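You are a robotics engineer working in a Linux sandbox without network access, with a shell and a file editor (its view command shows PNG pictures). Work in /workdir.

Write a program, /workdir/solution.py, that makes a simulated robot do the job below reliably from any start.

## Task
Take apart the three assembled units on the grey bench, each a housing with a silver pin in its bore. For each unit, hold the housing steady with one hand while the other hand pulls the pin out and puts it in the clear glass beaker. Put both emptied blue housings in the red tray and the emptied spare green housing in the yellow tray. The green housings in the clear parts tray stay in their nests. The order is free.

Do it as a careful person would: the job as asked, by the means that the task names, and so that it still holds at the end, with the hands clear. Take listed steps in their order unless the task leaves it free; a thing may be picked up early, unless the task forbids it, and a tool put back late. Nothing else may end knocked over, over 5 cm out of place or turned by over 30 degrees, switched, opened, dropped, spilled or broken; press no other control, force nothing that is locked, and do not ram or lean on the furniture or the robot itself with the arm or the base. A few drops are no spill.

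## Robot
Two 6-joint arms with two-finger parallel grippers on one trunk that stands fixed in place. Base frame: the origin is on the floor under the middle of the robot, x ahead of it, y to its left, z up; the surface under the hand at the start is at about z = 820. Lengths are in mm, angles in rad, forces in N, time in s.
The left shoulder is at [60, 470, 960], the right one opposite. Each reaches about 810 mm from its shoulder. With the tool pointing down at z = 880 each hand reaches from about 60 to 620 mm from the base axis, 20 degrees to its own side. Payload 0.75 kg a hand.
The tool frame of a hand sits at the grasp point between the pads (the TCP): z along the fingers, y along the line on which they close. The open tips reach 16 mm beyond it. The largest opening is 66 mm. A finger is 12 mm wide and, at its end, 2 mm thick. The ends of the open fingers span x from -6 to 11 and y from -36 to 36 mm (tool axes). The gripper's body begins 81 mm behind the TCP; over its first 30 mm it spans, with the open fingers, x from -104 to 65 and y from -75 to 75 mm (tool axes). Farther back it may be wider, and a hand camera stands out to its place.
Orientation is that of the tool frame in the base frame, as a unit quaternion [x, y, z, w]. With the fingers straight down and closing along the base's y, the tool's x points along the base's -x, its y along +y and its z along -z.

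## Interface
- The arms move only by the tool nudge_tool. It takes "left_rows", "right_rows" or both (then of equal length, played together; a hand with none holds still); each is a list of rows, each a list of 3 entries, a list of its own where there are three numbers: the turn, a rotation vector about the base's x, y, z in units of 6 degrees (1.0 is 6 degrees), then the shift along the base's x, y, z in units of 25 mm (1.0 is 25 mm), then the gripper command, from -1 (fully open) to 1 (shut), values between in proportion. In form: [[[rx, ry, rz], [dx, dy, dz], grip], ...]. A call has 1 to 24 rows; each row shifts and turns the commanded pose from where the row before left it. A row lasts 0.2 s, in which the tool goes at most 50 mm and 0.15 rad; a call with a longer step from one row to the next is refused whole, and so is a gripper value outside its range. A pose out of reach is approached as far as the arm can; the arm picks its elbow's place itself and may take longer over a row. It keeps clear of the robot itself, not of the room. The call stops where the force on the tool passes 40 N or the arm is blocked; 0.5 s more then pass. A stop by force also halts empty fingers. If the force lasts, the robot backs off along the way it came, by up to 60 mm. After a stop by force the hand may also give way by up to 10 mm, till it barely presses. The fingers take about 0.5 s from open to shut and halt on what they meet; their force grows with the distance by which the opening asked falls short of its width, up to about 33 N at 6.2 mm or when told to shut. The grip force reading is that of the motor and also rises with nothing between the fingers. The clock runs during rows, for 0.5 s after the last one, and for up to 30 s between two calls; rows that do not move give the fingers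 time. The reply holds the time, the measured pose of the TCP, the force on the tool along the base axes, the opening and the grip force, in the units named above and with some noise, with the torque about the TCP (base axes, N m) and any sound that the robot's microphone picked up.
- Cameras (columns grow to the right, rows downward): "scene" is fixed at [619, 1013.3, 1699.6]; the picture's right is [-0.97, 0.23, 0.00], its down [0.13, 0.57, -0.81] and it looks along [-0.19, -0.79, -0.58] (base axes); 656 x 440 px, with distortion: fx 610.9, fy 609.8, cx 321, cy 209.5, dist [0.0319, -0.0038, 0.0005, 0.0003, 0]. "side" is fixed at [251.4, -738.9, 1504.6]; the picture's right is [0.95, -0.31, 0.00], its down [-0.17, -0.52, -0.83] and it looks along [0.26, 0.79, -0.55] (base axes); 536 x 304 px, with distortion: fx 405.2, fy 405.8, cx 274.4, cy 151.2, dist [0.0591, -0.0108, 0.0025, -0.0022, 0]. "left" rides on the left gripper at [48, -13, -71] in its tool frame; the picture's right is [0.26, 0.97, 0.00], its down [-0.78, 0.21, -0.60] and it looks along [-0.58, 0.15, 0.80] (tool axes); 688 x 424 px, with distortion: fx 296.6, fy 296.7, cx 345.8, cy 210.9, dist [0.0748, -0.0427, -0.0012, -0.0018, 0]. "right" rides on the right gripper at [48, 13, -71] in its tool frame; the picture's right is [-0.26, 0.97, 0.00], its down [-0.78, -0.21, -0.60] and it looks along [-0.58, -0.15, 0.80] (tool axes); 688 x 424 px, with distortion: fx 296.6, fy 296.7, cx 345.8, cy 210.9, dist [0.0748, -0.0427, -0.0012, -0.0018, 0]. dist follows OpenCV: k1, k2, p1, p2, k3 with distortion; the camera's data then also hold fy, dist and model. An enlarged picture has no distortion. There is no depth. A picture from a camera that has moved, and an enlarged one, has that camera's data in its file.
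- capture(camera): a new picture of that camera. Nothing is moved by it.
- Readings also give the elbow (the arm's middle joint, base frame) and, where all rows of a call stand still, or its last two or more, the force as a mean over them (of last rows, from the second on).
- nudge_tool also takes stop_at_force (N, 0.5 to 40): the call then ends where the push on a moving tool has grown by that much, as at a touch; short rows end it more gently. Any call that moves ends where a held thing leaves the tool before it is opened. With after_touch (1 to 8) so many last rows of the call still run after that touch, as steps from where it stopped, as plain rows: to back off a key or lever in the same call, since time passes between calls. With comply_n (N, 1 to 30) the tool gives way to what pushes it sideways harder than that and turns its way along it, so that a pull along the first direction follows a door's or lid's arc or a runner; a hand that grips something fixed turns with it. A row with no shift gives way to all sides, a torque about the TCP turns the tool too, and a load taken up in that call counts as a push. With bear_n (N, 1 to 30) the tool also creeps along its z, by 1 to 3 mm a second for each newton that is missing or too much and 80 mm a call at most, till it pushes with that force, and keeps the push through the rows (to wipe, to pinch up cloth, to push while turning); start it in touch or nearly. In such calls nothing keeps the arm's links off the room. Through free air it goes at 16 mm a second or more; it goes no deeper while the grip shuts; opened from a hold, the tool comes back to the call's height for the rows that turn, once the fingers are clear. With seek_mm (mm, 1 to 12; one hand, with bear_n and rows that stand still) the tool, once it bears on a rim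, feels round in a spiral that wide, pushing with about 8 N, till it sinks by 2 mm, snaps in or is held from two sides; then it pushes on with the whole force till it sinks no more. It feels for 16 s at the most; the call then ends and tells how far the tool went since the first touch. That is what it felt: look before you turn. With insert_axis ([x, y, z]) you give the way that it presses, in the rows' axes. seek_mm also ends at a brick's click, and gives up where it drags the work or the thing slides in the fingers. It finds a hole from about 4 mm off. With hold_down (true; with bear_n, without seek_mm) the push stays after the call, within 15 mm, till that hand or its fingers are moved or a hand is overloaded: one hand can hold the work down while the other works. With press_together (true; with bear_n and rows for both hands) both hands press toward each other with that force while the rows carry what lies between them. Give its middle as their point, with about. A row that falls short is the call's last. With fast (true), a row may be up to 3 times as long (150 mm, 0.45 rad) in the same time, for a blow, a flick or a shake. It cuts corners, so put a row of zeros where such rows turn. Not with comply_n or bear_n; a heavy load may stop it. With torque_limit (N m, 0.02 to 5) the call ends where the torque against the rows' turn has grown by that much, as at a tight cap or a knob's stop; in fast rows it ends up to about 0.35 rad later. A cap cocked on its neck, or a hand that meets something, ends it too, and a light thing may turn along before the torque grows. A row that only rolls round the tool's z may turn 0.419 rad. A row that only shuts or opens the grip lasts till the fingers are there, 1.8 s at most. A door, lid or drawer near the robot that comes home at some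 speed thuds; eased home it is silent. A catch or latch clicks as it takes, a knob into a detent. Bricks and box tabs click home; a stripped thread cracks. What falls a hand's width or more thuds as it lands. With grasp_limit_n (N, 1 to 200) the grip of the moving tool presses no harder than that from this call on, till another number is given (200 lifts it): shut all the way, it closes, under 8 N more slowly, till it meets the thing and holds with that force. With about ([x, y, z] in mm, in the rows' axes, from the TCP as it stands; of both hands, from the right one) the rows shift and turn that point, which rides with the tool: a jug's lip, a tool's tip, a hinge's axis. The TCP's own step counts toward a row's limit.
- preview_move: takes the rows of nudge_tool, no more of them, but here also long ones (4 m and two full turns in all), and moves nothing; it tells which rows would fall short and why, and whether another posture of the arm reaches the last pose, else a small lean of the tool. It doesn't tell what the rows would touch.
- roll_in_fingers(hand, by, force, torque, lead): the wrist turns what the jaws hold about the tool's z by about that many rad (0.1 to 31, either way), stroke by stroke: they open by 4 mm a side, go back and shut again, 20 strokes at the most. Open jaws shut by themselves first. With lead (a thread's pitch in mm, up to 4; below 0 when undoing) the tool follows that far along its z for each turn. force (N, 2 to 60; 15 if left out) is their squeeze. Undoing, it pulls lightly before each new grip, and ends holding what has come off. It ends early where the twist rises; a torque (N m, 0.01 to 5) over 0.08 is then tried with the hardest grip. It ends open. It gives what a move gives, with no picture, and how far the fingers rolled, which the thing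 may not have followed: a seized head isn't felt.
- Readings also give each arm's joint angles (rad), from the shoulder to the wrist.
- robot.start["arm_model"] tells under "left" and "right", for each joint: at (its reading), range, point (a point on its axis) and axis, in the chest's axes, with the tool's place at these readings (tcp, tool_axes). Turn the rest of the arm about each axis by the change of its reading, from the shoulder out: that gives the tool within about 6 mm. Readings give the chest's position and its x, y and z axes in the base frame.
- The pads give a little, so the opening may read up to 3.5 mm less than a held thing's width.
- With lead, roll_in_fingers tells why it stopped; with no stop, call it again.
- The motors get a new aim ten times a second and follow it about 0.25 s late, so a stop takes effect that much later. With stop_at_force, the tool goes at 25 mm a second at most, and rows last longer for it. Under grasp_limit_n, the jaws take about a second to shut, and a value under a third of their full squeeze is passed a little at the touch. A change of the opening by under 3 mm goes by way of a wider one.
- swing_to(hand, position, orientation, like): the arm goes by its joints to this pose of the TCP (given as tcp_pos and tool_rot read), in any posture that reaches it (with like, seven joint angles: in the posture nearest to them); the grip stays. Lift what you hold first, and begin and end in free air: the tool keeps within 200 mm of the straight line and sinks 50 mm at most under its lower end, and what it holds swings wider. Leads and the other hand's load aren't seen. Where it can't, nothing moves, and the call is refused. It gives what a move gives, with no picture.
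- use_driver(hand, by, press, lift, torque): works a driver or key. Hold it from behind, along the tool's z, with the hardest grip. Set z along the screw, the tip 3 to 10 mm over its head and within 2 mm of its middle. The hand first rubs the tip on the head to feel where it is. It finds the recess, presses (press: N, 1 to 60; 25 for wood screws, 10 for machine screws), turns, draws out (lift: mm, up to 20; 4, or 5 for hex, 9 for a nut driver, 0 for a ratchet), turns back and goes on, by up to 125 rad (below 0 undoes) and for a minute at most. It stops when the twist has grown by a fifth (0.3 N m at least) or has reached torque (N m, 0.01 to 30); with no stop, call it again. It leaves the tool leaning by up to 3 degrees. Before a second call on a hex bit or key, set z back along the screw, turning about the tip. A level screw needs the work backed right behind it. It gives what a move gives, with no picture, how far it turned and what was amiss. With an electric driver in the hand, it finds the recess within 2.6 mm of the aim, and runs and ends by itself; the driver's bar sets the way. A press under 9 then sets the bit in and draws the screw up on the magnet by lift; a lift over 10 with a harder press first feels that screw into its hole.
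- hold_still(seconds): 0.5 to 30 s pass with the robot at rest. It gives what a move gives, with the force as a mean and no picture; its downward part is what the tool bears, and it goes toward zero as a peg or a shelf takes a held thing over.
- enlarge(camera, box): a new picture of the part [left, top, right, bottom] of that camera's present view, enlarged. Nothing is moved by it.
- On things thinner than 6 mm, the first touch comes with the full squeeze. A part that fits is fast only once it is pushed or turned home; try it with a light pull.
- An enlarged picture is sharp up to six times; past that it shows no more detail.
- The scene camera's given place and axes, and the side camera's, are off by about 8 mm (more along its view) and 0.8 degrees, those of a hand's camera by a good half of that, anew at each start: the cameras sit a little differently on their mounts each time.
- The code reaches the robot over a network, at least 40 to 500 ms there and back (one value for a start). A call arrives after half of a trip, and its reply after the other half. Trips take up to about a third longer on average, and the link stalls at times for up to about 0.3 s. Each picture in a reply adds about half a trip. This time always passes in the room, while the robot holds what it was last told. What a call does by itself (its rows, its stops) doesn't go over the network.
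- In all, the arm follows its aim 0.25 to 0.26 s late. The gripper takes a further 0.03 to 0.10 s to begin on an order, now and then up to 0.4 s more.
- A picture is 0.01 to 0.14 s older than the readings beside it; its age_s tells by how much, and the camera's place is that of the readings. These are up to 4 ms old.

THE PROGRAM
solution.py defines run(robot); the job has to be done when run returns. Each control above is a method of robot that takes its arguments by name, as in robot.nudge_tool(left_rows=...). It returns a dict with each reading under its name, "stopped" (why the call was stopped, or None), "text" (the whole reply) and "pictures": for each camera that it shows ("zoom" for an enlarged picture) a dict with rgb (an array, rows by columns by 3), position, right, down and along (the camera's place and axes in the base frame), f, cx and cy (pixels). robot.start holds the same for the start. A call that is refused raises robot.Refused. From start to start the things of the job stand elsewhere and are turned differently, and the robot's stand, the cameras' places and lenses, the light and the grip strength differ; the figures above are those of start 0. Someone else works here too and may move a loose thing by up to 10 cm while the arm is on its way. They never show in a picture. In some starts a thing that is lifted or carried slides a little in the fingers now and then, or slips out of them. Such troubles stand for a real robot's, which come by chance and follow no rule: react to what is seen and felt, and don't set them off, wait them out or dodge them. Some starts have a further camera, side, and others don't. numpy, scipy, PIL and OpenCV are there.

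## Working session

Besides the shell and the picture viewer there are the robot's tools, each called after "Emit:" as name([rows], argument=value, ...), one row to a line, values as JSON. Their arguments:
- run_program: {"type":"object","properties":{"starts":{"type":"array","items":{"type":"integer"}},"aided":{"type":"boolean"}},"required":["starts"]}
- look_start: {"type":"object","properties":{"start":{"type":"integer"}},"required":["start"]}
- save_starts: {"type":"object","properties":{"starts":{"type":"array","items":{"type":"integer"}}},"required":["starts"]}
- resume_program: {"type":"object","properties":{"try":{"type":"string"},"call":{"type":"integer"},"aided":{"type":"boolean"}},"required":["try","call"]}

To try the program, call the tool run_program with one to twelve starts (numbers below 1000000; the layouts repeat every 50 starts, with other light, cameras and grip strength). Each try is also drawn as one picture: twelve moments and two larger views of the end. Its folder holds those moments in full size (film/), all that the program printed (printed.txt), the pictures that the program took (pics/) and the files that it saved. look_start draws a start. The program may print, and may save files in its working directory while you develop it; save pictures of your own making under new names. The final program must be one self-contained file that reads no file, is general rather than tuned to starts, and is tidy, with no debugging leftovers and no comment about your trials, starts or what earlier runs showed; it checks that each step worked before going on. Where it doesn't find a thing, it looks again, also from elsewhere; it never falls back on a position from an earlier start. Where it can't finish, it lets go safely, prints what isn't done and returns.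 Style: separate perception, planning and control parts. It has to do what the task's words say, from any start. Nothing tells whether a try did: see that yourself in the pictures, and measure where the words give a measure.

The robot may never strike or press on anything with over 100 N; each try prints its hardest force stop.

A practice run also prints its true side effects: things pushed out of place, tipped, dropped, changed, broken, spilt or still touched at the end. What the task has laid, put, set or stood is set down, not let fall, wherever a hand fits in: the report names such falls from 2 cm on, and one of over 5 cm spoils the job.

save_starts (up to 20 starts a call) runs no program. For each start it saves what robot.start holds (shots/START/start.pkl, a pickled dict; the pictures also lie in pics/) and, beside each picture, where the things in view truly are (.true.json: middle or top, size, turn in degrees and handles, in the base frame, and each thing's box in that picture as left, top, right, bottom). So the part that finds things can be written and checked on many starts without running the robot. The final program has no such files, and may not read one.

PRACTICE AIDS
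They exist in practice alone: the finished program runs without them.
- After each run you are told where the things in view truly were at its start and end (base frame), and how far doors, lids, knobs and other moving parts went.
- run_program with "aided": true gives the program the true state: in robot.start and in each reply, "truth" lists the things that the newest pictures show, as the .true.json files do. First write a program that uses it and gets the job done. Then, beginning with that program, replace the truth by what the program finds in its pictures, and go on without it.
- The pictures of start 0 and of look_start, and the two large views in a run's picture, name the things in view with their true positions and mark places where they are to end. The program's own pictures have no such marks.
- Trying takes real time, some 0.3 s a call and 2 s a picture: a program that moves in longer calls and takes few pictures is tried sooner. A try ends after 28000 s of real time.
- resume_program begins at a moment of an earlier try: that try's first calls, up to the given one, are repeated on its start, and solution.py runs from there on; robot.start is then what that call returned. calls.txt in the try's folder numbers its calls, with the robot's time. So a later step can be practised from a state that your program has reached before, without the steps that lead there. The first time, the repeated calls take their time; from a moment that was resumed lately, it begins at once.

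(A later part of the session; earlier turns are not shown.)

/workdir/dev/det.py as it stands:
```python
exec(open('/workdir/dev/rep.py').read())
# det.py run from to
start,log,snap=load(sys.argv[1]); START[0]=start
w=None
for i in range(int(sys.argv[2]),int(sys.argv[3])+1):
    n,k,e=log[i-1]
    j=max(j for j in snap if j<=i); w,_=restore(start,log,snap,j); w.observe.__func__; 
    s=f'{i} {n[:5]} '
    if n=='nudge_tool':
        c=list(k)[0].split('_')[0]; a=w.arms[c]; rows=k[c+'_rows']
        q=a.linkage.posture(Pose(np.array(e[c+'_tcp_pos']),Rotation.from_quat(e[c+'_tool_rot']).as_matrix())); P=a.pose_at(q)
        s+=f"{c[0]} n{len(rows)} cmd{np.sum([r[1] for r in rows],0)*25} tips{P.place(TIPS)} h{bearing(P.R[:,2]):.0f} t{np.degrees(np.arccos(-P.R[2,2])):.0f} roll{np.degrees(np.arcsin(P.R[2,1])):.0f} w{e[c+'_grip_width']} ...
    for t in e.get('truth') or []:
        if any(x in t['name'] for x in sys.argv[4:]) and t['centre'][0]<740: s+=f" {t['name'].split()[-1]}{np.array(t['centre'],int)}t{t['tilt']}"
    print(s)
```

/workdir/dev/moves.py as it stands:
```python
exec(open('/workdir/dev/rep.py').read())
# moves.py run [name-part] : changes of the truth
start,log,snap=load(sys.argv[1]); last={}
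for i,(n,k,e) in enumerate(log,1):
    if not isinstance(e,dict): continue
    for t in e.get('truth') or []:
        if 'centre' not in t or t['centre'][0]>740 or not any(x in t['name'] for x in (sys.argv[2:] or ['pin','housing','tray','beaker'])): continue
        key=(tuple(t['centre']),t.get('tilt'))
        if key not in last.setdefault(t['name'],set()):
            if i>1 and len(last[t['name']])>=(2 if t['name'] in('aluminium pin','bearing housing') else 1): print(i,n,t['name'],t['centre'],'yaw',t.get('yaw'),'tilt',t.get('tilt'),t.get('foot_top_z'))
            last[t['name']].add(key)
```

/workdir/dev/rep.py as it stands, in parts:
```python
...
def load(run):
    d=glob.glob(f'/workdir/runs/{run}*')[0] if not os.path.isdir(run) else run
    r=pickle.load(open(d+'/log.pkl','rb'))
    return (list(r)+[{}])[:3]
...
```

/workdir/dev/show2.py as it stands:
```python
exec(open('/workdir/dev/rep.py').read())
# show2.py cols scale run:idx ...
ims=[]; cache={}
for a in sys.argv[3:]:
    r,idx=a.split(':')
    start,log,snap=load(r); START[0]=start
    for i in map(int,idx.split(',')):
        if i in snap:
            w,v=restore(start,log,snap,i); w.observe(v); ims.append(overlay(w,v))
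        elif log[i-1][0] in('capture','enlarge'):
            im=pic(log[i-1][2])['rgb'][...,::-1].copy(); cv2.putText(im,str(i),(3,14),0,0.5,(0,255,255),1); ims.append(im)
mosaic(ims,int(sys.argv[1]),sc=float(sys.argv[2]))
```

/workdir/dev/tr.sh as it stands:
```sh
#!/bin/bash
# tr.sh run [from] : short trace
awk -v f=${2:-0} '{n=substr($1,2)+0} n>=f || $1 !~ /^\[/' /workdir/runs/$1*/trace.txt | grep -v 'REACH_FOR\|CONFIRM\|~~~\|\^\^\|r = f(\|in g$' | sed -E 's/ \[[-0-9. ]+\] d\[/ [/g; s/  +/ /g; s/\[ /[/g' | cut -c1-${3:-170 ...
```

```bash
cd /workdir; export OMP_NUM_THREADS=1; cat > dev/drops.py <<'E'
import pickle,glob,sys,numpy as np
np.set_printoptions(precision=0,suppress=True,linewidth=200)
for d in sorted(sum([glob.glob(f'/workdir/runs/{r}*') for r in sys.argv[1:]],[])):
    try: start,log,snap=pickle.load(open(d+'/log.pkl','rb'))
    except Exception: continue
    import re
    for l in open(d+'/trace.txt'):
        m=re.match(r'\[(\d+)\]   opening (\w+) 29.5',l)
        if not m: continue
        i=int(m[1]); A=log[i-2][2].get('truth'); Z=log[min(i+2,len(log)-1)][2].get('truth')
        if not A: continue
        def rel(T):
            B=[t for t in T if t['name']=='lab beaker']
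            if not B: return None,[]
            B=np.array(B[0]['centre']); 
            return B,[(np.array(t['centre'])-[B[0],B[1],820],t['tilt'],t['name'][0]) for t in T if 'pin' in t['name'] and np.hypot(*(np.array(t['centre'])-B)[:2])<36]
        B,P=rel(A); B2,Q=rel(Z)
        if B is None or B2 is None: continue
        f=lambda P:' '.join(f"{n}(r{np.hypot(*p[:2]):.0f} b{np.degrees(np.arctan2(p[1],p[0])):.0f} z{p[2]:.0f} t{t})" for p,t,n in P)
        q=log[i-2][2][m[2]+'_tool_rot']; from scipy.spatial.transform import Rotation as R; z=R.from_quat(q).as_matrix()[:,2]
        print(d[-11:],i,m[2][0],f'h{np.degrees(np.arctan2(z[1],z[0])):.0f}',f(P),'=>',f(Q),(B2-B)[:2])
E
python dev/drops.py 016 017; dev/tr.sh 017_start5 60 150 | grep -v "see fixed\| go " | head -70
```

```text
/016_start0 46 l h-28 a(r14 b-4 z73 t8) => a(r16 b0 z32 t0) [ 7. -2.]
/016_start1 45 l h-24 a(r12 b-5 z73 t8) => a(r17 b-10 z32 t0) [ 7. -1.]
/016_start1 111 l h-35 a(r17 b-10 z32 t0) a(r14 b126 z78 t9) => a(r15 b-11 z32 t0) a(r15 b118 z32 t0) [-3.  4.]
/016_start2 46 l h-27 a(r13 b4 z74 t8) => a(r16 b-11 z32 t0) [5. 0.]
/016_start2 110 l h-36 a(r16 b-11 z32 t0) a(r13 b119 z75 t8) => a(r16 b-14 z32 t0) a(r18 b124 z32 t0) [0. 1.]
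/016_start3 46 l h-11 a(r13 b-4 z71 t9) => a(r14 b-12 z32 t0) [ 6. -1.]
/016_start3 117 l h-58 a(r20 b-37 z33 t1) a(r12 b125 z84 t26) => a(r20 b-45 z32 t0) a(r11 b158 z84 t30) [-23.  25.]
/016_start3 180 r h51 a(r20 b-49 z32 t0) a(r13 b167 z32 t0) s(r18 b-109 z86 t6) => a(r20 b-49 z32 t0) a(r13 b167 z32 t0) s(r21 b-113 z85 t3) [0. 0.]
/017_start0 48 l h-55 a(r13 b-63 z70 t7) => a(r16 b-63 z32 t0) [ 1. -6.]
/017_start0 113 l h-47 a(r16 b-63 z32 t0) a(r14 b-176 z78 t8) => a(r16 b-63 z32 t0) a(r20 b177 z32 t0) [-1.  0.]
/017_start1 50 l h-53 a(r11 b-68 z71 t8) => a(r1 b135 z30 t58) [ 6. -8.]
/017_start1 119 l h-45 a(r1 b135 z30 t58) a(r17 b-173 z80 t7) => a(r1 b135 z30 t58) a(r1 b-90 z58 t62) [0. 0.]
/017_start1 241 l h-12 a(r1 b135 z27 t65) a(r3 b162 z55 t66) s(r19 b-6 z88 t4) => a(r1 b180 z27 t65) a(r2 b153 z55 t66) s(r19 b-6 z90 t4) [0. 0.]
/017_start2 62 l h-62 a(r13 b-61 z72 t8) => a(r16 b-75 z32 t0) [ 5. -9.]
/017_start2 137 l h-20 a(r16 b-75 z32 t0) a(r15 b169 z80 t8) => a(r16 b-63 z32 t0) a(r19 b174 z32 t0) [-6.  1.]
/017_start2 209 l h-45 a(r16 b-63 z32 t0) a(r19 b174 z32 t0) s(r16 b72 z82 t8) => a(r16 b-68 z32 t0) a(r19 b177 z32 t0) s(r18 b61 z28 t0) [3. 5.]
/017_start4 115 l h-60 a(r12 b114 z67 t3) => a(r16 b117 z32 t0) [0. 1.]
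/017_start5 44 r h53 s(r13 b58 z73 t8) => s(r0 b0 z17 t90) [3. 7.]
/017_start5 134 r h59 a(r15 b-164 z76 t8) s(r1 b90 z17 t90) => a(r15 b-164 z55 t12) s(r4 b-27 z16 t90) [-2.  1.]
/017_start5 262 l h-25 a(r15 b-42 z77 t10) a(r14 b-163 z55 t12) s(r5 b-11 z16 t90) => a(r20 b-37 z57 t1) a(r14 b-168 z55 t11) s(r4 b-14 z16 t90) [0. 0.]
/017_start6 67 r h56 a(r12 b55 z70 t8) => a(r14 b56 z32 t0) [4. 4.]
/017_start6 158 l h-55 a(r14 b60 z32 t0) s(r16 b-60 z82 t8) => a(r14 b73 z32 t0) s(r15 b-62 z31 t33) [ 3. -1.]
/017_start6 279 l h-9 a(r14 b-155 z77 t4) a(r14 b73 z32 t0) s(r15 b-62 z31 t33) => a(r18 b164 z32 t0) a(r16 b68 z32 t0) s(r20 b-90 z28 t0) [0. 0.]
[60] see left #60 red [1.4 -3.4] y0 | yellow [2.1 0.7] y-0 | green [-0.5 -0.1] y0
[62] see left #62 red [1.6 -3.4] y0 | yellow? [2. 0.9] y-0 | green [-0.7 -0.1] y0
[64] opening left 0 -> 40.0
[65] SET_DOWN left cpu 27
[67] see left #67 red? [0.8 -2.8] y0 | yellow [0.3 1.4] y0
[72] opening left 52.0 -> 51.8
[72] put green [411.1 58. 820. ] -> [609.2 155. 823.9] 110
[75] see left #75 red? [0.6 -2.4] y0 | yellow [-0.2 1.8] y0 | green [0.5 0.5] y-0
[76] TAKE_STOCK cpu 28
[79] pins [([5.0, 20.0], True)] true [([0, 0, 17], 90)]
[79] TAKE_APART cpu 30
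[79] HOLD left blue cpu 32
[81] see left #81 red? [1. -2.5] y0 | blue [-1.3 -1.8] y0 | blue [-1.3 -2.2] y0
[83] see left #83 
[83] SETBACK the left hand's camera does not show the blue housing
[85] TAKE_STOCK cpu 34
[88] pins [([5.0, 20.0], True)] true [([0, 0, 17], 90)]
[88] TAKE_APART cpu 35
[88] HOLD left blue cpu 37
[90] see left #90 red [1.1 -2.5] y0 | blue [-1.3 -1.9] y0 | blue [-1.2 -2.1] y0
[92] see left #92 red [1.1 -2.5] y0
[92] SETBACK the left hand's camera does not show the blue housing
[94] TAKE_STOCK cpu 39
[97] pins [([5.0, 20.0], True)] true [([0, 0, 17], 90)]
[97] TAKE_APART cpu 40
[97] HOLD left blue cpu 42
[99] see left #99 red [1. -2.5] y0 | blue [-1.4 -1.8] y0 | blue [-1.2 -2.1] y0
[101] see left #101 
[101] SETBACK the left hand's camera does not show the blue housing
[103] TAKE_STOCK cpu 44
[106] pins [([5.0, 20.0], True)] true [([0, 0, 17], 90)]
[106] TAKE_APART cpu 45
[106] HOLD left blue cpu 47
[108] see left #108 red [1. -2.5] y0 | blue [-1.4 -1.9] y0 | blue [-1.2 -2. ] y0
[110] see left #110 red [1. -2.5] y0 | blue [-1.3 -1.8] y0
[111] touch from [408.1 -56.5 827.2]
[113] touch to [408.3 -57.6 824.4] F [0.9, 0.2, 6.6] [-0.6, -0.8, -0.8]
[114] opening left 0 -> 46.9
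[114] PULL right blue cpu 49
[116] see right #116 yellow? [0.3 1.9] y0 | blue [-1.5 -1.2] y0
[118] see right #118 yellow [0.3 1.8] y0 | blue [-2.7 -0.7] y0
[120] opening right 0 -> 23.8
[122] DROP right cpu 50
[125] see right #125 red? [1. -2.5] y0 | yellow [0.4 2. ] y0 | green? [-0.2 0.8] y-0
[128] see right #128 red? [1.1 -2.4] y0 | yellow [0.4 1.9] y0 | green [-0.2 0.6] y-0 | beaker [-0.2 -3.1]
[131] see right #131 yellow [0.7 1.9] y0 | green [-0.2 0.7] y-0 | beaker [0.1 -3. ]
[134] opening right 29.5 -> 29.9
[138] see right #138 red? [1.2 -2.7] y0 | yellow [0.8 1.7] y0 | green [-0.2 0.6] y-0 | beaker [0.7 -3.6]
[140] opening left 66.0 -> 65.9
[143] see left #143 red [1.3 -2.7] y0 | blue [-1.3 -0.5] y0 | blue [-0.9 -2.1] y0
[144] TAKE_STOCK cpu 54
[147] pins [([5.0, 20.0], False), ([-20.0, -9.0], True)] true [([-14, -4, 55], 12), ([4, -2, 16], 90)]
[147] PICK_UP blue cpu 55
[149] see right #149 red? [1.3 -2.6] y0 | yellow [0.8 1.8] y0 | blue [-1. -1.3] y0 | blue [-0.8 -1.9] y0 | green [-0.3 0.7] y-0
[151] see right #151 red? [1.3 -2.5] y0 | yellow [0.8 1.8] y0 | blue [-0.9 -1.2] y0 | blue? [-0.8 -1.9] y0 | green? [-0.4 0.7] y-0
[154] opening right 0 -> 35.7
[155] SET_DOWN right cpu 58
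[157] see right #157 red [1. -2.5] y0
[160] opening right 48.2 -> 47.9
[160] put blue [407.9 -72.1 819.2] -> [641.3 -283.9 823.8] 19
[163] see right #163 red [0.3 -2.3] y0 | blue [2.1 -3.9] y0
[164] TAKE_STOCK cpu 60
[167] pins [([5.0, 20.0], False), ([-20.0, -9.0], True)] true [([-14, -4, 55], 12), ([4, -2, 16], 90)]
[167] TAKE_APART cpu 61
[167] HOLD right blue cpu 62
[169] see right #169 red [0.7 -2.5] y0 | yellow [0.7 1.5] y0 | blue [-1.3 -2. ] y0 | beaker [0. -2.9]
[171] see right #171 red? [0.7 -2.5] y0 | yellow [0.7 1.5] y0 | blue [-1.2 -2.1] y0
[172] touch from [407.8 -216.7 828.3]
[174] touch to [408.6 -216.3 824.7] F [2.4, -0.6, 8.1] [3.4, 1.5, -1.7]
[175] opening right 0 -> 46.8
```

```bash
cd /workdir; export OMP_NUM_THREADS=1; dev/tr.sh 017_start5 175 150 | grep -v "see fixed" | head -32; python dev/det.py 017_start5 178 190 pin | cut -c1-250; python - <<'E'
import pickle
s,log,snap=pickle.load(open('/workdir/runs/017_start5/log.pkl','rb'))
print(log[181][2]['text'][:900])
E
python dev/moves.py 017_start6 housing | head; dev/tr.sh 017_start6 17 170 | grep -v "see fixed" | head -14;  dev/tr.sh 017_start6 100 170 | grep -v "see fixed" | head -14; python dev/show2.py 3 0.75 017_start5:83,92,110 017_start6:210,211,212,111,112,32 >/dev/null
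```

```text
[175] opening right 0 -> 46.8
[175] PULL left blue cpu 64
[177] see left #177 red [0.9 -2.7] y0 | blue [0.2 -2.6] y-0 | blue [-2.8 -0.5] y0
[178] go left x1 0.9 [-0.5 -0.6 -0.3]
[179] see left #179 red [0.9 -2.7] y0 | blue? [0.2 -2.6] y-0 | blue [-3.6 0.6] y0
[180] go left x1 0.6 [-0.2 0.1 0.5]
[181] opening left 0 -> 23.8
[182] STOP stopped in row 8 (left hand): the held thing left the tool; the commanded pose is now the measured one
[182] SETBACK the left arm was stopped in row 8 (left hand): the held thing left the tool; the commanded pose is now the measured one
[183] opening left 46.0 -> 46.3
[191] opening right 66.0 -> 65.8
[194] TAKE_STOCK cpu 66
[197] pins [([5.0, 20.0], False), ([-20.0, -9.0], True)] true [([-14, -4, 55], 12), ([4, -2, 16], 90)]
[197] TAKE_APART cpu 67
[197] HOLD right blue cpu 69
[199] see right #199 red [0.8 -2.5] y0 | yellow [0.9 1.5] y0 | blue [-1.3 -2. ] y-1 | beaker [-0.1 -3. ]
[200] go right x1 2.6 [-2. 0.2 -1.7]
[201] see right #201 red [0.7 -2.5] y0 | yellow [0.9 1.4] y0 | blue [-1.3 -2.1] y-1
[204] go right x3 0.9 [0.8 0.2 -0.3]
[204] touch from [407.6 -216.4 827.4]
[206] touch to [408.8 -216. 825. ] F [3.2, -1.0, 9.8] [1.3, -0.8, -0.1]
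[207] opening right 0 -> 47.0
[207] PULL left blue cpu 71
[209] see left #209 red [0.8 -2.6] y0 | blue [0.1 -2.5] y-0 | blue [-3.4 0.9] y-0
[210] go left x1 1.4 [0.5 1.1 0.6]
[211] see left #211 red [0.9 -2.6] y0 | blue? [0.1 -2.6] y-0 | blue [-4.2 1.7] y-0
[215] go left x4 1.1 [0.4 -0.2 1. ]
[216] opening left 0 -> 23.9
[218] DROP left cpu 72
[222] see left #222 yellow? [0.9 1.4] y0
[225] see left #225 red [0.9 -2.6] y0 | yellow? [1. 1.4] y0
[227] see left #227 red [0.9 -2.6] y0 | yellow [1.1 1.5] y0
178 nudge l n5 cmd[ -2.6 -38.6 -38.1] tips[ 406.4 -186.4  887.7] h-86 t61 roll0 w45.8 F[-13.2  19.9   5. ] pin[ 410 -200  848]t0 pin[538 -57 875]t12 pin[556 -55 836]t90
179 captu  pin[ 410 -200  848]t0 pin[538 -57 875]t12 pin[556 -55 836]t90
180 nudge l n4 cmd[ -0.8 -17.1 -21.9] tips[ 405.9 -203.3  866.6] h-86 t62 roll-0 w45.8 F[-16.7  23.5   4.2] pin[ 410 -200  848]t0 pin[538 -57 875]t12 pin[556 -55 836]t90
181 nudge l n1 cmd[0. 0. 0.] tips[ 405.8 -203.8  866.9] h-86 t62 roll-0 w23.8 F[-0.9  2.6  4.7] pin[ 409 -200  849]t1 pin[538 -57 875]t12 pin[556 -55 836]t90
182 nudge l n8 cmd[-0.2 -0.5 76.3] tips[ 404.5 -205.9  902.9] h-86 t63 roll0 w0.0 F[ 4.9 -7.3  3. ] pin[ 408 -198  848]t0 pin[538 -57 875]t12 pin[556 -55 836]t90
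183 nudge l n1 cmd[0. 0. 0.] tips[ 403.9 -205.7  901.7] h-87 t63 roll-0 w46.3 F[-8.8 12.7  0.9] pin[ 408 -198  848]t0 pin[538 -57 875]t12 pin[556 -55 836]t90
184 nudge l n3 cmd[ 4.3 18.3 26.5] tips[ 409.2 -188.1  905.7] h-86 t63 roll0 w46.3 F[ 18.  -24.2  -7.1] pin[ 408 -198  848]t0 pin[538 -57 875]t12 pin[556 -55 836]t90
185 nudge l n2 cmd[ -7.6  -0.2 -45.7] tips[ 403.9 -187.3  893.7] h-86 t63 roll1 w46.3 F[ 4.5 -3.3  3.4] pin[ 408 -198  848]t0 pin[538 -57 875]t12 pin[556 -55 836]t90
186 nudge l n1 cmd[ 5.2 -0.1 10.1] tips[ 405.1 -188.3  899.2] h-86 t62 roll0 w46.3 F[-9.5 11.   4.1] pin[ 408 -198  848]t0 pin[538 -57 875]t12 pin[556 -55 836]t90
187 nudge l n2 cmd[-0.2  2.3 -8.1] tips[ 404.5 -186.8  893.7] h-86 t63 roll0 w46.3 F[ 5.1 -6.6  3.6] pin[ 408 -198  848]t0 pin[538 -57 875]t12 pin[556 -55 836]t90
188 nudge l n7 cmd[ 2.6 36.9 83.4] tips[ 409.  -146.1  938.2] h-85 t48 roll1 w46.3 F[-1.8  0.6 -8. ] pin[ 408 -198  848]t0 pin[538 -57 875]t12 pin[556 -55 836]t90
189 nudge l n2 cmd[ -6.3  -0.3 -49.2] tips[ 405.3 -143.7  924.8] h-86 t47 roll0 w46.3 F[ 4.3 -4.5  4.2] pin[ 408 -198  848]t0 pin[538 -57 875]t12 pin[556 -55 836]t90
190 nudge l n20 cmd[-217.9  434.1  131. ] tips[ 182.3  294.1 1060. ] h-60 t7 roll-0 w46.3 F[ 6.6 -6.4  5.3] pin[ 408 -198  848]t0 pin[538 -57 875]t12 pin[556 -55 836]t90
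time: 322.4
left_tcp_pos: [403.8, -197.9, 914.8]
left_tool_rot: [0.58, 0.627, -0.351, 0.383]
left_wrist_force: [4.9, -7.3, 3.0]
left_ft_torque: [0.31, 0.08, -0.37]
left_grip_width: 0.0
left_gripper_force: 20.1
left_joint angles: [0.981, 1.091, 0.0, 0.609, 0.878, 0.593, -1.04]
left_elbow: [222.3, 227.8, 1047.6]
right_tcp_pos: [405.6, -219.0, 837.1]
right_tool_rot: [0.663, -0.639, -0.279, -0.271]
right_wrist_force: [-0.7, 0.2, 0.0]
right_ft_torque: [0.34, 0.2, 0.17]
right_grip_width: 46.8
right_gripper_force: 26.5
right_joint angles: [0.298, 0.422, 0.0, 2.035, 1.166, 0.85, -2.199]
right_elbow: [229.1, -420.0, 1209.6]
left joints allow a turn about the tool's z of: [1.92, -4.014]
chest position: [-0.1, 0.0, 960.1]
chest axes: [[1.0, 0.0, 0.0], [0.0, 1.0, 0.0], [0.0, 0.0, 1.0]]
stopped in row 8 (left hand): the held thing left the tool; the commanded pose is now the measured one
28 nudge_tool bearing housing [416.0, -27.0, 832.0] yaw -77.0 tilt 1 [820.0, 844.0]
33 nudge_tool bearing housing [416.0, -27.0, 833.0] yaw -77.0 tilt 1 [821.0, 845.0]
34 nudge_tool bearing housing [417.0, -27.0, 831.0] yaw -77.0 tilt 0 [820.0, 843.0]
48 nudge_tool bearing housing [416.0, -27.0, 832.0] yaw -77.0 tilt 0 [820.0, 843.0]
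54 nudge_tool bearing housing [417.0, -27.0, 832.0] yaw -76.0 tilt 0 [821.0, 844.0]
55 nudge_tool bearing housing [417.0, -27.0, 833.0] yaw -77.0 tilt 0 [821.0, 844.0]
56 nudge_tool bearing housing [417.0, -28.0, 833.0] yaw -77.0 tilt 0 [821.0, 844.0]
64 nudge_tool bearing housing [417.0, -28.0, 834.0] yaw -77.0 tilt 0 [822.0, 845.0]
73 nudge_tool bearing housing [417.0, -28.0, 831.0] yaw -77.0 tilt 0 [820.0, 843.0]
87 nudge_tool bearing housing [418.0, -28.0, 897.0] yaw -77.0 tilt 0 [885.0, 908.0]
[17] mount [0.2 0. -0.5 -4.3 -1.3 -3. ] 0.96
[17] see left #3 green [-4.8 -6.1] y-0
[17] see left #5 blue [-2.5 -4.7] y-0 | blue [-3. -5.5] y-0
[17] see left #7 red [-3.6 -8. ] y-1 | blue [-3.2 -5.5] y-0 | blue [-3.6 -6.4] y-0 | green [-3. -4.2] y-0
[17] mount [0. 0.2 -0.4 3.5 -0.4 -4.9] 0.98
[17] see right #10 red? [1.7 -3.1] y-1 | yellow [1. 0.6] y0 | blue [1.2 -1.1] y0 | blue [1.5 -1.6] y0
[17] see right #12 yellow [1.4 0.8] y0 | blue [0.7 -0.7] y0 | green [0.4 0.4] y0
[17] see right #14 red [2.6 -0.2] y-1 | yellow [2.7 3.2] y1 | blue [2. 1.1] y0 | blue [2.4 0.2] y0 | green [1.5 2.2] y0
[17] put beaker [555. -7. 820.] -> [555. -7. 820.] 0
[17] beaker [(array([554.9, -7.7, 819.5]), 'd[1.9 0.3]')]
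[19] TAKE_APART cpu 14
[19] HOLD left blue cpu 17
[21] see left #21 red [3. 0.4] y-1 | yellow? [2.7 3. ] y1 | blue [2.1 1.3] y0 | blue [2.7 0.6] y0
[22] go left x1 0.8 [-0.2 -0. -0.8]
[102] see right #102 red [3. 0.9] y-0 | blue [5. 0.1] y1
[103] TAKE_STOCK cpu 42
[106] pins [([8.0, 16.0], True)] true [([8, 12, 32], 0)]
[106] TAKE_APART cpu 44
[106] HOLD left blue cpu 48
[108] see left #108 red [3.2 0.9] y-0 | blue [2.3 1.6] y0
[109] go left x1 2.7 [0.3 0.9 -2.5]
[110] see left #110 red? [3.2 0.9] y-0 | blue [2.3 1.6] y0
[111] go left x1 1.4 [-1.1 -0.8 0.3]
[111] touch from [411.1 -133.7 827.9]
[113] touch to [412.1 -137.4 829.9] F [11.0, -10.7, 8.5] [-12.9, 16.2, -0.6]
[114] opening left 0 -> 0.0
[114] SETBACK the left hand missed the flange
[115] opening left 46.0 -> 46.2
```

View /workdir/dev/m.png

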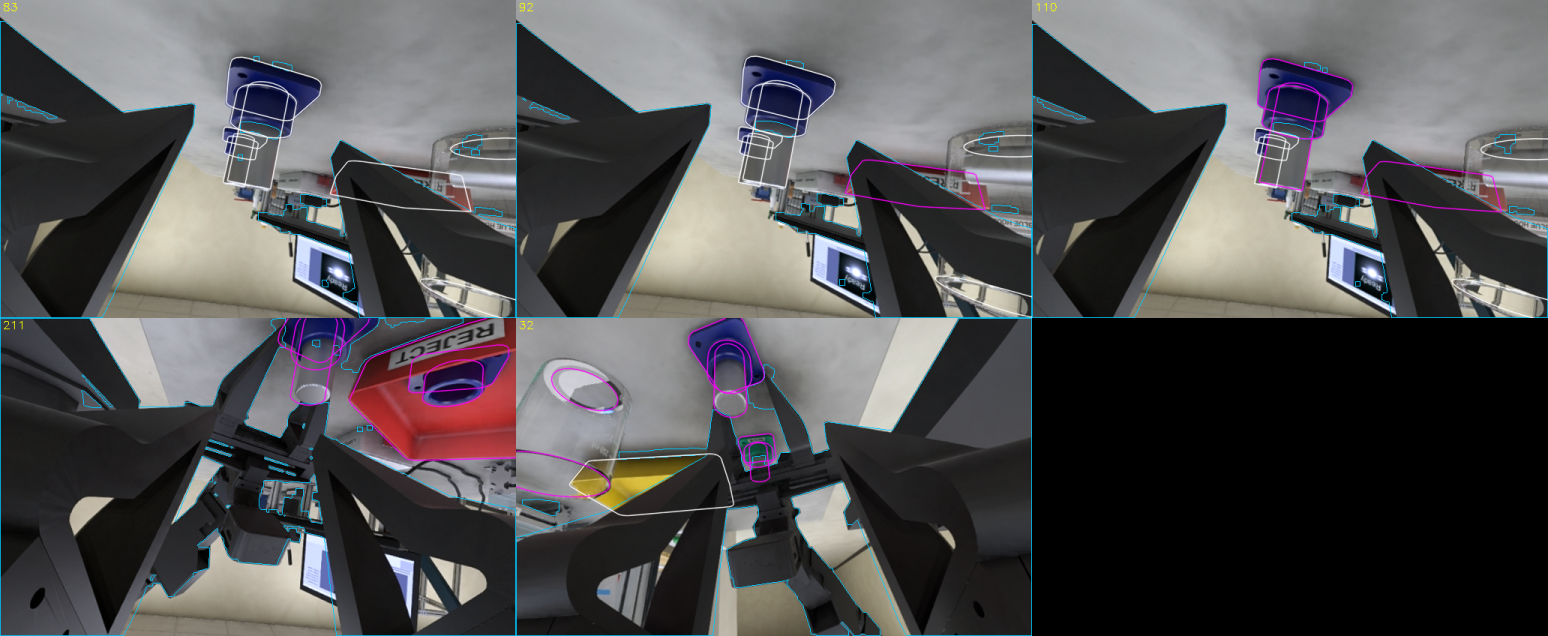

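```bash
cd /workdir && wc -l src/*.py && cat src/a_head.py
```

```text
  241 src/a_head.py
  283 src/b_perc.py
   87 src/c_glass.py
  338 src/d_world.py
  497 src/e_plan.py
  151 src/f_drive.py
  299 src/g_task.py
   81 src/z_dev.py
 1977 total
"""Take apart three pin-and-housing units with two arms.

One hand holds a housing by its flange while the other draws the pin and stands it in the
beaker; the emptied housing then goes to the tray for its colour. Lengths are in mm and angles
in degrees. The world frame is the robot's base frame with the bench top at z = BENCH.
"""
import functools
import itertools
from dataclasses import dataclass

import cv2
import numpy as np
from scipy import ndimage
from scipy.spatial import ConvexHull, cKDTree
from scipy.spatial.transform import Rotation

# ======================================================================================
# Dimensions and geometry
# ======================================================================================

BENCH = 820.0
UP = np.array([0.0, 0.0, 1.0])
WORK_AREA = ((220.0, 810.0), (-400.0, 400.0))
TWO_HANDED_REACH = 640.0  # no unit stands farther ahead than this

FLANGE_LENGTH, FLANGE_WIDTH, FLANGE_HEIGHT = 58.0, 48.0, 4.7
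BOSS_RADIUS = {"blue": 18.1, "green": 20.0}
BOSS_HEIGHT = {"blue": 23.0, "green": 20.0}
BORE_RADIUS = 13.8
PIN_RADIUS = 12.5
PIN_LENGTH = {"blue": 57.0, "green": 48.0}
TRAY_WIDTH, TRAY_LENGTH, TRAY_HEIGHT, TRAY_FLOOR, TRAY_TAPER = 125.0, 190.0, 35.0, 3.0, 5.5
TRAY_FOR = {"blue": "red", "green": "yellow"}
HOW_MANY = {"red": 1, "yellow": 1, "blue": 2, "green": 1}
BEAKER_RIM, BEAKER_HEIGHT, BEAKER_BORE, BEAKER_SPOUT = 34.6, 94.0, 33.0, 40.0
BEAKER_FLOOR, BEAKER_RING = 3.5, 24.0

SIDES = {"left": 1, "right": -1}
UPPER_ARM, FOREARM, WRIST_TO_TOOL = 305.9, 300.0, 200.0
FULL_OPENING = 66.0
TIPS = np.array([3.7, 0.0, 16.4])  # midway between the fingers' ends, in the tool frame
PADS = np.array([3.7, 0.0, 11.0])  # where round things are gripped


class Setback(Exception):
    """A step did not work, or cannot be done as things stand."""


def turn(vector):
    """The rotation matrix of a rotation vector."""
    return cv2.Rodrigues(np.radians(np.asarray(vector, float)))[0]


def turn_between(start, end):
    """The rotation vector, in world axes, that takes one orientation to another."""
    return Rotation.from_matrix(end @ start.T).as_rotvec(degrees=True)


def wrap(angle, period=360.0):
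    return (angle + period / 2) % period - period / 2


def bearing(vector):
    return float(np.degrees(np.arctan2(vector[1], vector[0])))


def along(heading):
    return np.array([np.cos(np.radians(heading)), np.sin(np.radians(heading)), 0.0])


def length(vector):
    return float(np.linalg.norm(vector))


@dataclass(frozen=True, eq=False)
class Pose:
    """A rigid placement: origin p, axes in the columns of R."""
    p: np.ndarray
    R: np.ndarray

    def place(self, points):
        return np.asarray(points) @ self.R.T + self.p

    def local(self, points):
        return (np.asarray(points) - self.p) @ self.R

    def __matmul__(self, other):
        return Pose(self.place(other.p), self.R @ other.R)

    def inverse(self):
        return Pose(-self.p @ self.R, self.R.T)

    def shifted(self, by):
        return Pose(self.p + by, self.R)

    def turned(self, by, pivot):
        rotation = turn(by)
        return Pose(pivot + rotation @ (self.p - pivot), rotation @ self.R)

    def varied(self, change):
        """Turned about its origin by change[:3] and shifted by change[3:]."""
        return Pose(self.p + change[3:], turn(change[:3]) @ self.R)

    def change_to(self, other):
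        return np.r_[turn_between(self.R, other.R), other.p - self.p]

    @property
    def yaw(self):
        return bearing(self.R[:, 0])


def standing(x, y, yaw=0.0, z=BENCH):
    return Pose(np.array([x, y, z], float), turn([0, 0, yaw]))


def circle(radius, z=0.0, count=28):
    angles = np.arange(count) * 2 * np.pi / count
    return np.c_[radius * np.cos(angles), radius * np.sin(angles), np.full(count, z)]


def cylinder(radius, low, high):
    return np.vstack([circle(radius * 1.003, low), circle(radius * 1.003, high)])


def rounded_rectangle(size_x, size_y, radius, z):
    corners = []
    for quarter, (sx, sy) in enumerate(((1, 1), (-1, 1), (-1, -1), (1, -1))):
        angles = np.linspace(0, np.pi / 2, 5) + quarter * np.pi / 2
        corners.append(np.c_[sx * (size_x / 2 - radius) + radius * np.cos(angles),
                             sy * (size_y / 2 - radius) + radius * np.sin(angles), np.full(5, z)])
    return np.vstack(corners)


def rectangle_gap(points, size_x, size_y, radius):
    over = np.abs(points[:, :2]) - [size_x / 2 - radius, size_y / 2 - radius]
    return np.hypot(*np.maximum(over, 0).T) + np.minimum(over.max(1), 0) - radius


def box(xs, ys, zs):
    return np.array(list(itertools.product(xs, ys, zs)), float)


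def solid_parts(colour):
    """The convex parts of the housing or tray of this colour, in its own frame."""
    if colour in TRAY_FOR:
        flange = [rounded_rectangle(FLANGE_LENGTH, FLANGE_WIDTH, 8, z) for z in (0, FLANGE_HEIGHT)]
        return [np.vstack(flange), cylinder(BOSS_RADIUS[colour], FLANGE_HEIGHT, BOSS_HEIGHT[colour])]
    foot = rounded_rectangle(TRAY_WIDTH - 2 * TRAY_TAPER, TRAY_LENGTH - 2 * TRAY_TAPER, 14, 0)
    rim = [rounded_rectangle(TRAY_WIDTH, TRAY_LENGTH, 12, z) for z in (TRAY_HEIGHT - 1, TRAY_HEIGHT)]
    return [np.vstack([np.linspace(ring, np.roll(ring, 1, 0), 4)[:3].reshape(-1, 3) for ring in [foot] + rim])]


SOLIDS = {colour: solid_parts(colour) for colour in HOW_MANY}
PIN_SOLID = {colour: cylinder(PIN_RADIUS, 0, PIN_LENGTH[colour]) for colour in TRAY_FOR}


def finger_parts(sign):
    """The convex parts of a shut finger in the tool frame: its blade and its root."""
    end, middle = (TIPS[2], (-1.3, 8.7), (0, 1.7)), (-30, (-18, 19), (4, 24))
    root, foot = (-48, (-26, 30), (6, 26)), (-72, (-17, 23), (6, 26))
    return [np.vstack([box(xs, sign * np.array(ys), [z]) for z, xs, ys in sections])
            for sections in ((end, middle), (middle, root, foot))]


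def body_parts(side):
    """The convex parts of a hand behind its fingers, with its cameras, in the tool frame."""
    camera = ((-36, -113), (-36, -132), (-68, -135), (-106, -121), (-106, -114), (-96, -93), (-55, -110))
    return [box((-17, 23), (-75, 75), (-70, -96)),
            np.vstack([box((-22, 26), (-75, 75), (-93, -98)), box((-30, 36), (-30, 30), (-93, -98))]),
            box((-38, 16), (-20, 20), (-82, -135)),
            box((-22, 22), (-28, 28), (-130, -215)),
            box((20, 65), np.array([-11, 11]) - 15 * side, (-67, -89)),
            np.vstack([box([x], (-22, 22), [z]) for x, z in camera])]


class Linkage:
    """An arm's kinematics. A posture is (waist, shoulder, elbow, forearm roll, pitch, tool roll),
    all zero with the arm straight up."""

    def __init__(self, shoulder):
        self.shoulder = np.asarray(shoulder, float)

    def forearm(self, posture):
        """The frame at the elbow whose z runs to the wrist."""
        waist = turn([0, 0, posture[0]])
        elbow = self.shoulder + waist @ turn([0, posture[1], 0])[:, 2] * UPPER_ARM
        return Pose(elbow, waist @ turn([0, posture[1] + posture[2], 0]))

    def tool(self, posture):
        forearm = self.forearm(posture)
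        axes = forearm.R @ turn([0, 0, posture[3]]) @ turn([0, posture[4], 0]) @ turn([0, 0, posture[5]])
        return Pose(forearm.place(FOREARM * UP) + axes[:, 2] * WRIST_TO_TOOL, axes)

    def posture(self, tool):
        """The posture with the elbow up and a positive pitch; a straight arm if out of reach."""
        wrist = tool.p - tool.R[:, 2] * WRIST_TO_TOOL - self.shoulder
        cosine = (wrist @ wrist - UPPER_ARM ** 2 - FOREARM ** 2) / (2 * UPPER_ARM * FOREARM)
        elbow = np.arccos(np.clip(cosine, -1, 1))
        shoulder = (np.arctan2(np.hypot(*wrist[:2]), wrist[2])
                    - np.arctan2(FOREARM * np.sin(elbow), UPPER_ARM + FOREARM * np.cos(elbow)))
        arm = [bearing(wrist), np.degrees(shoulder), np.degrees(elbow)]
        rest = self.forearm(arm).R.T @ tool.R
        pitch = np.degrees(np.arccos(np.clip(rest[2, 2], -1, 1)))
        return np.array(arm + [bearing(rest[:, 2]), pitch, bearing(rest[2] * [-1, 1, 1])])

    def levers(self, posture):
        """The lever (m) by which the arm's weight, in units of the hand's, turns each joint."""
        forearm, tool = self.forearm(posture), self.tool(posture)
        elbow, wrist, hand = (point - self.shoulder for point in
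                              (forearm.p, forearm.place(FOREARM * UP), tool.place(-100 * UP)))
        axes = [forearm.R[:, 1], forearm.R[:, 1], forearm.R[:, 2], forearm.R @ along(posture[3] + 90)]
        spans = [hand + 0.1 * wrist + 0.35 * elbow, hand + 0.1 * wrist - 1.1 * elbow, hand - wrist, hand - wrist]
        return np.r_[0, (axes * np.cross(UP, spans)).sum(1) / 1000, 0]


def slopes(function, x):
    """A function's value and Jacobian."""
    value = function(x)
    return value, np.array([function(x + 1e-3 * step) - value for step in np.eye(len(x))]).T / 1e-3


def robust_weights(misfit, scale):
    """Neighbouring points of an outline are not independent, so they count as 30 at most."""
    return min(1, 30 / len(misfit)) / max(1, scale / 4) ** 2 / (1 + (misfit / scale) ** 2)


def solve(residuals, spread, scales, start=None, rounds=5):
    """Robust least squares with a zero-mean Gaussian prior; residuals are in units of their noise."""
    prior = 1 / np.asarray(spread, float) ** 2
    x = np.zeros(len(prior)) if start is None else np.array(start, float)
    for scale in scales:
        for _ in range(rounds):
            misfit, jacobian = slopes(residuals, x)
            weighted = jacobian.T * robust_weights(misfit, scale)
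            step = np.linalg.solve(np.diag(prior) + weighted @ jacobian, -prior * x - weighted @ misfit)
            x += step
            if np.abs(step).max() < 0.02 * scale:
                break
    return x
```

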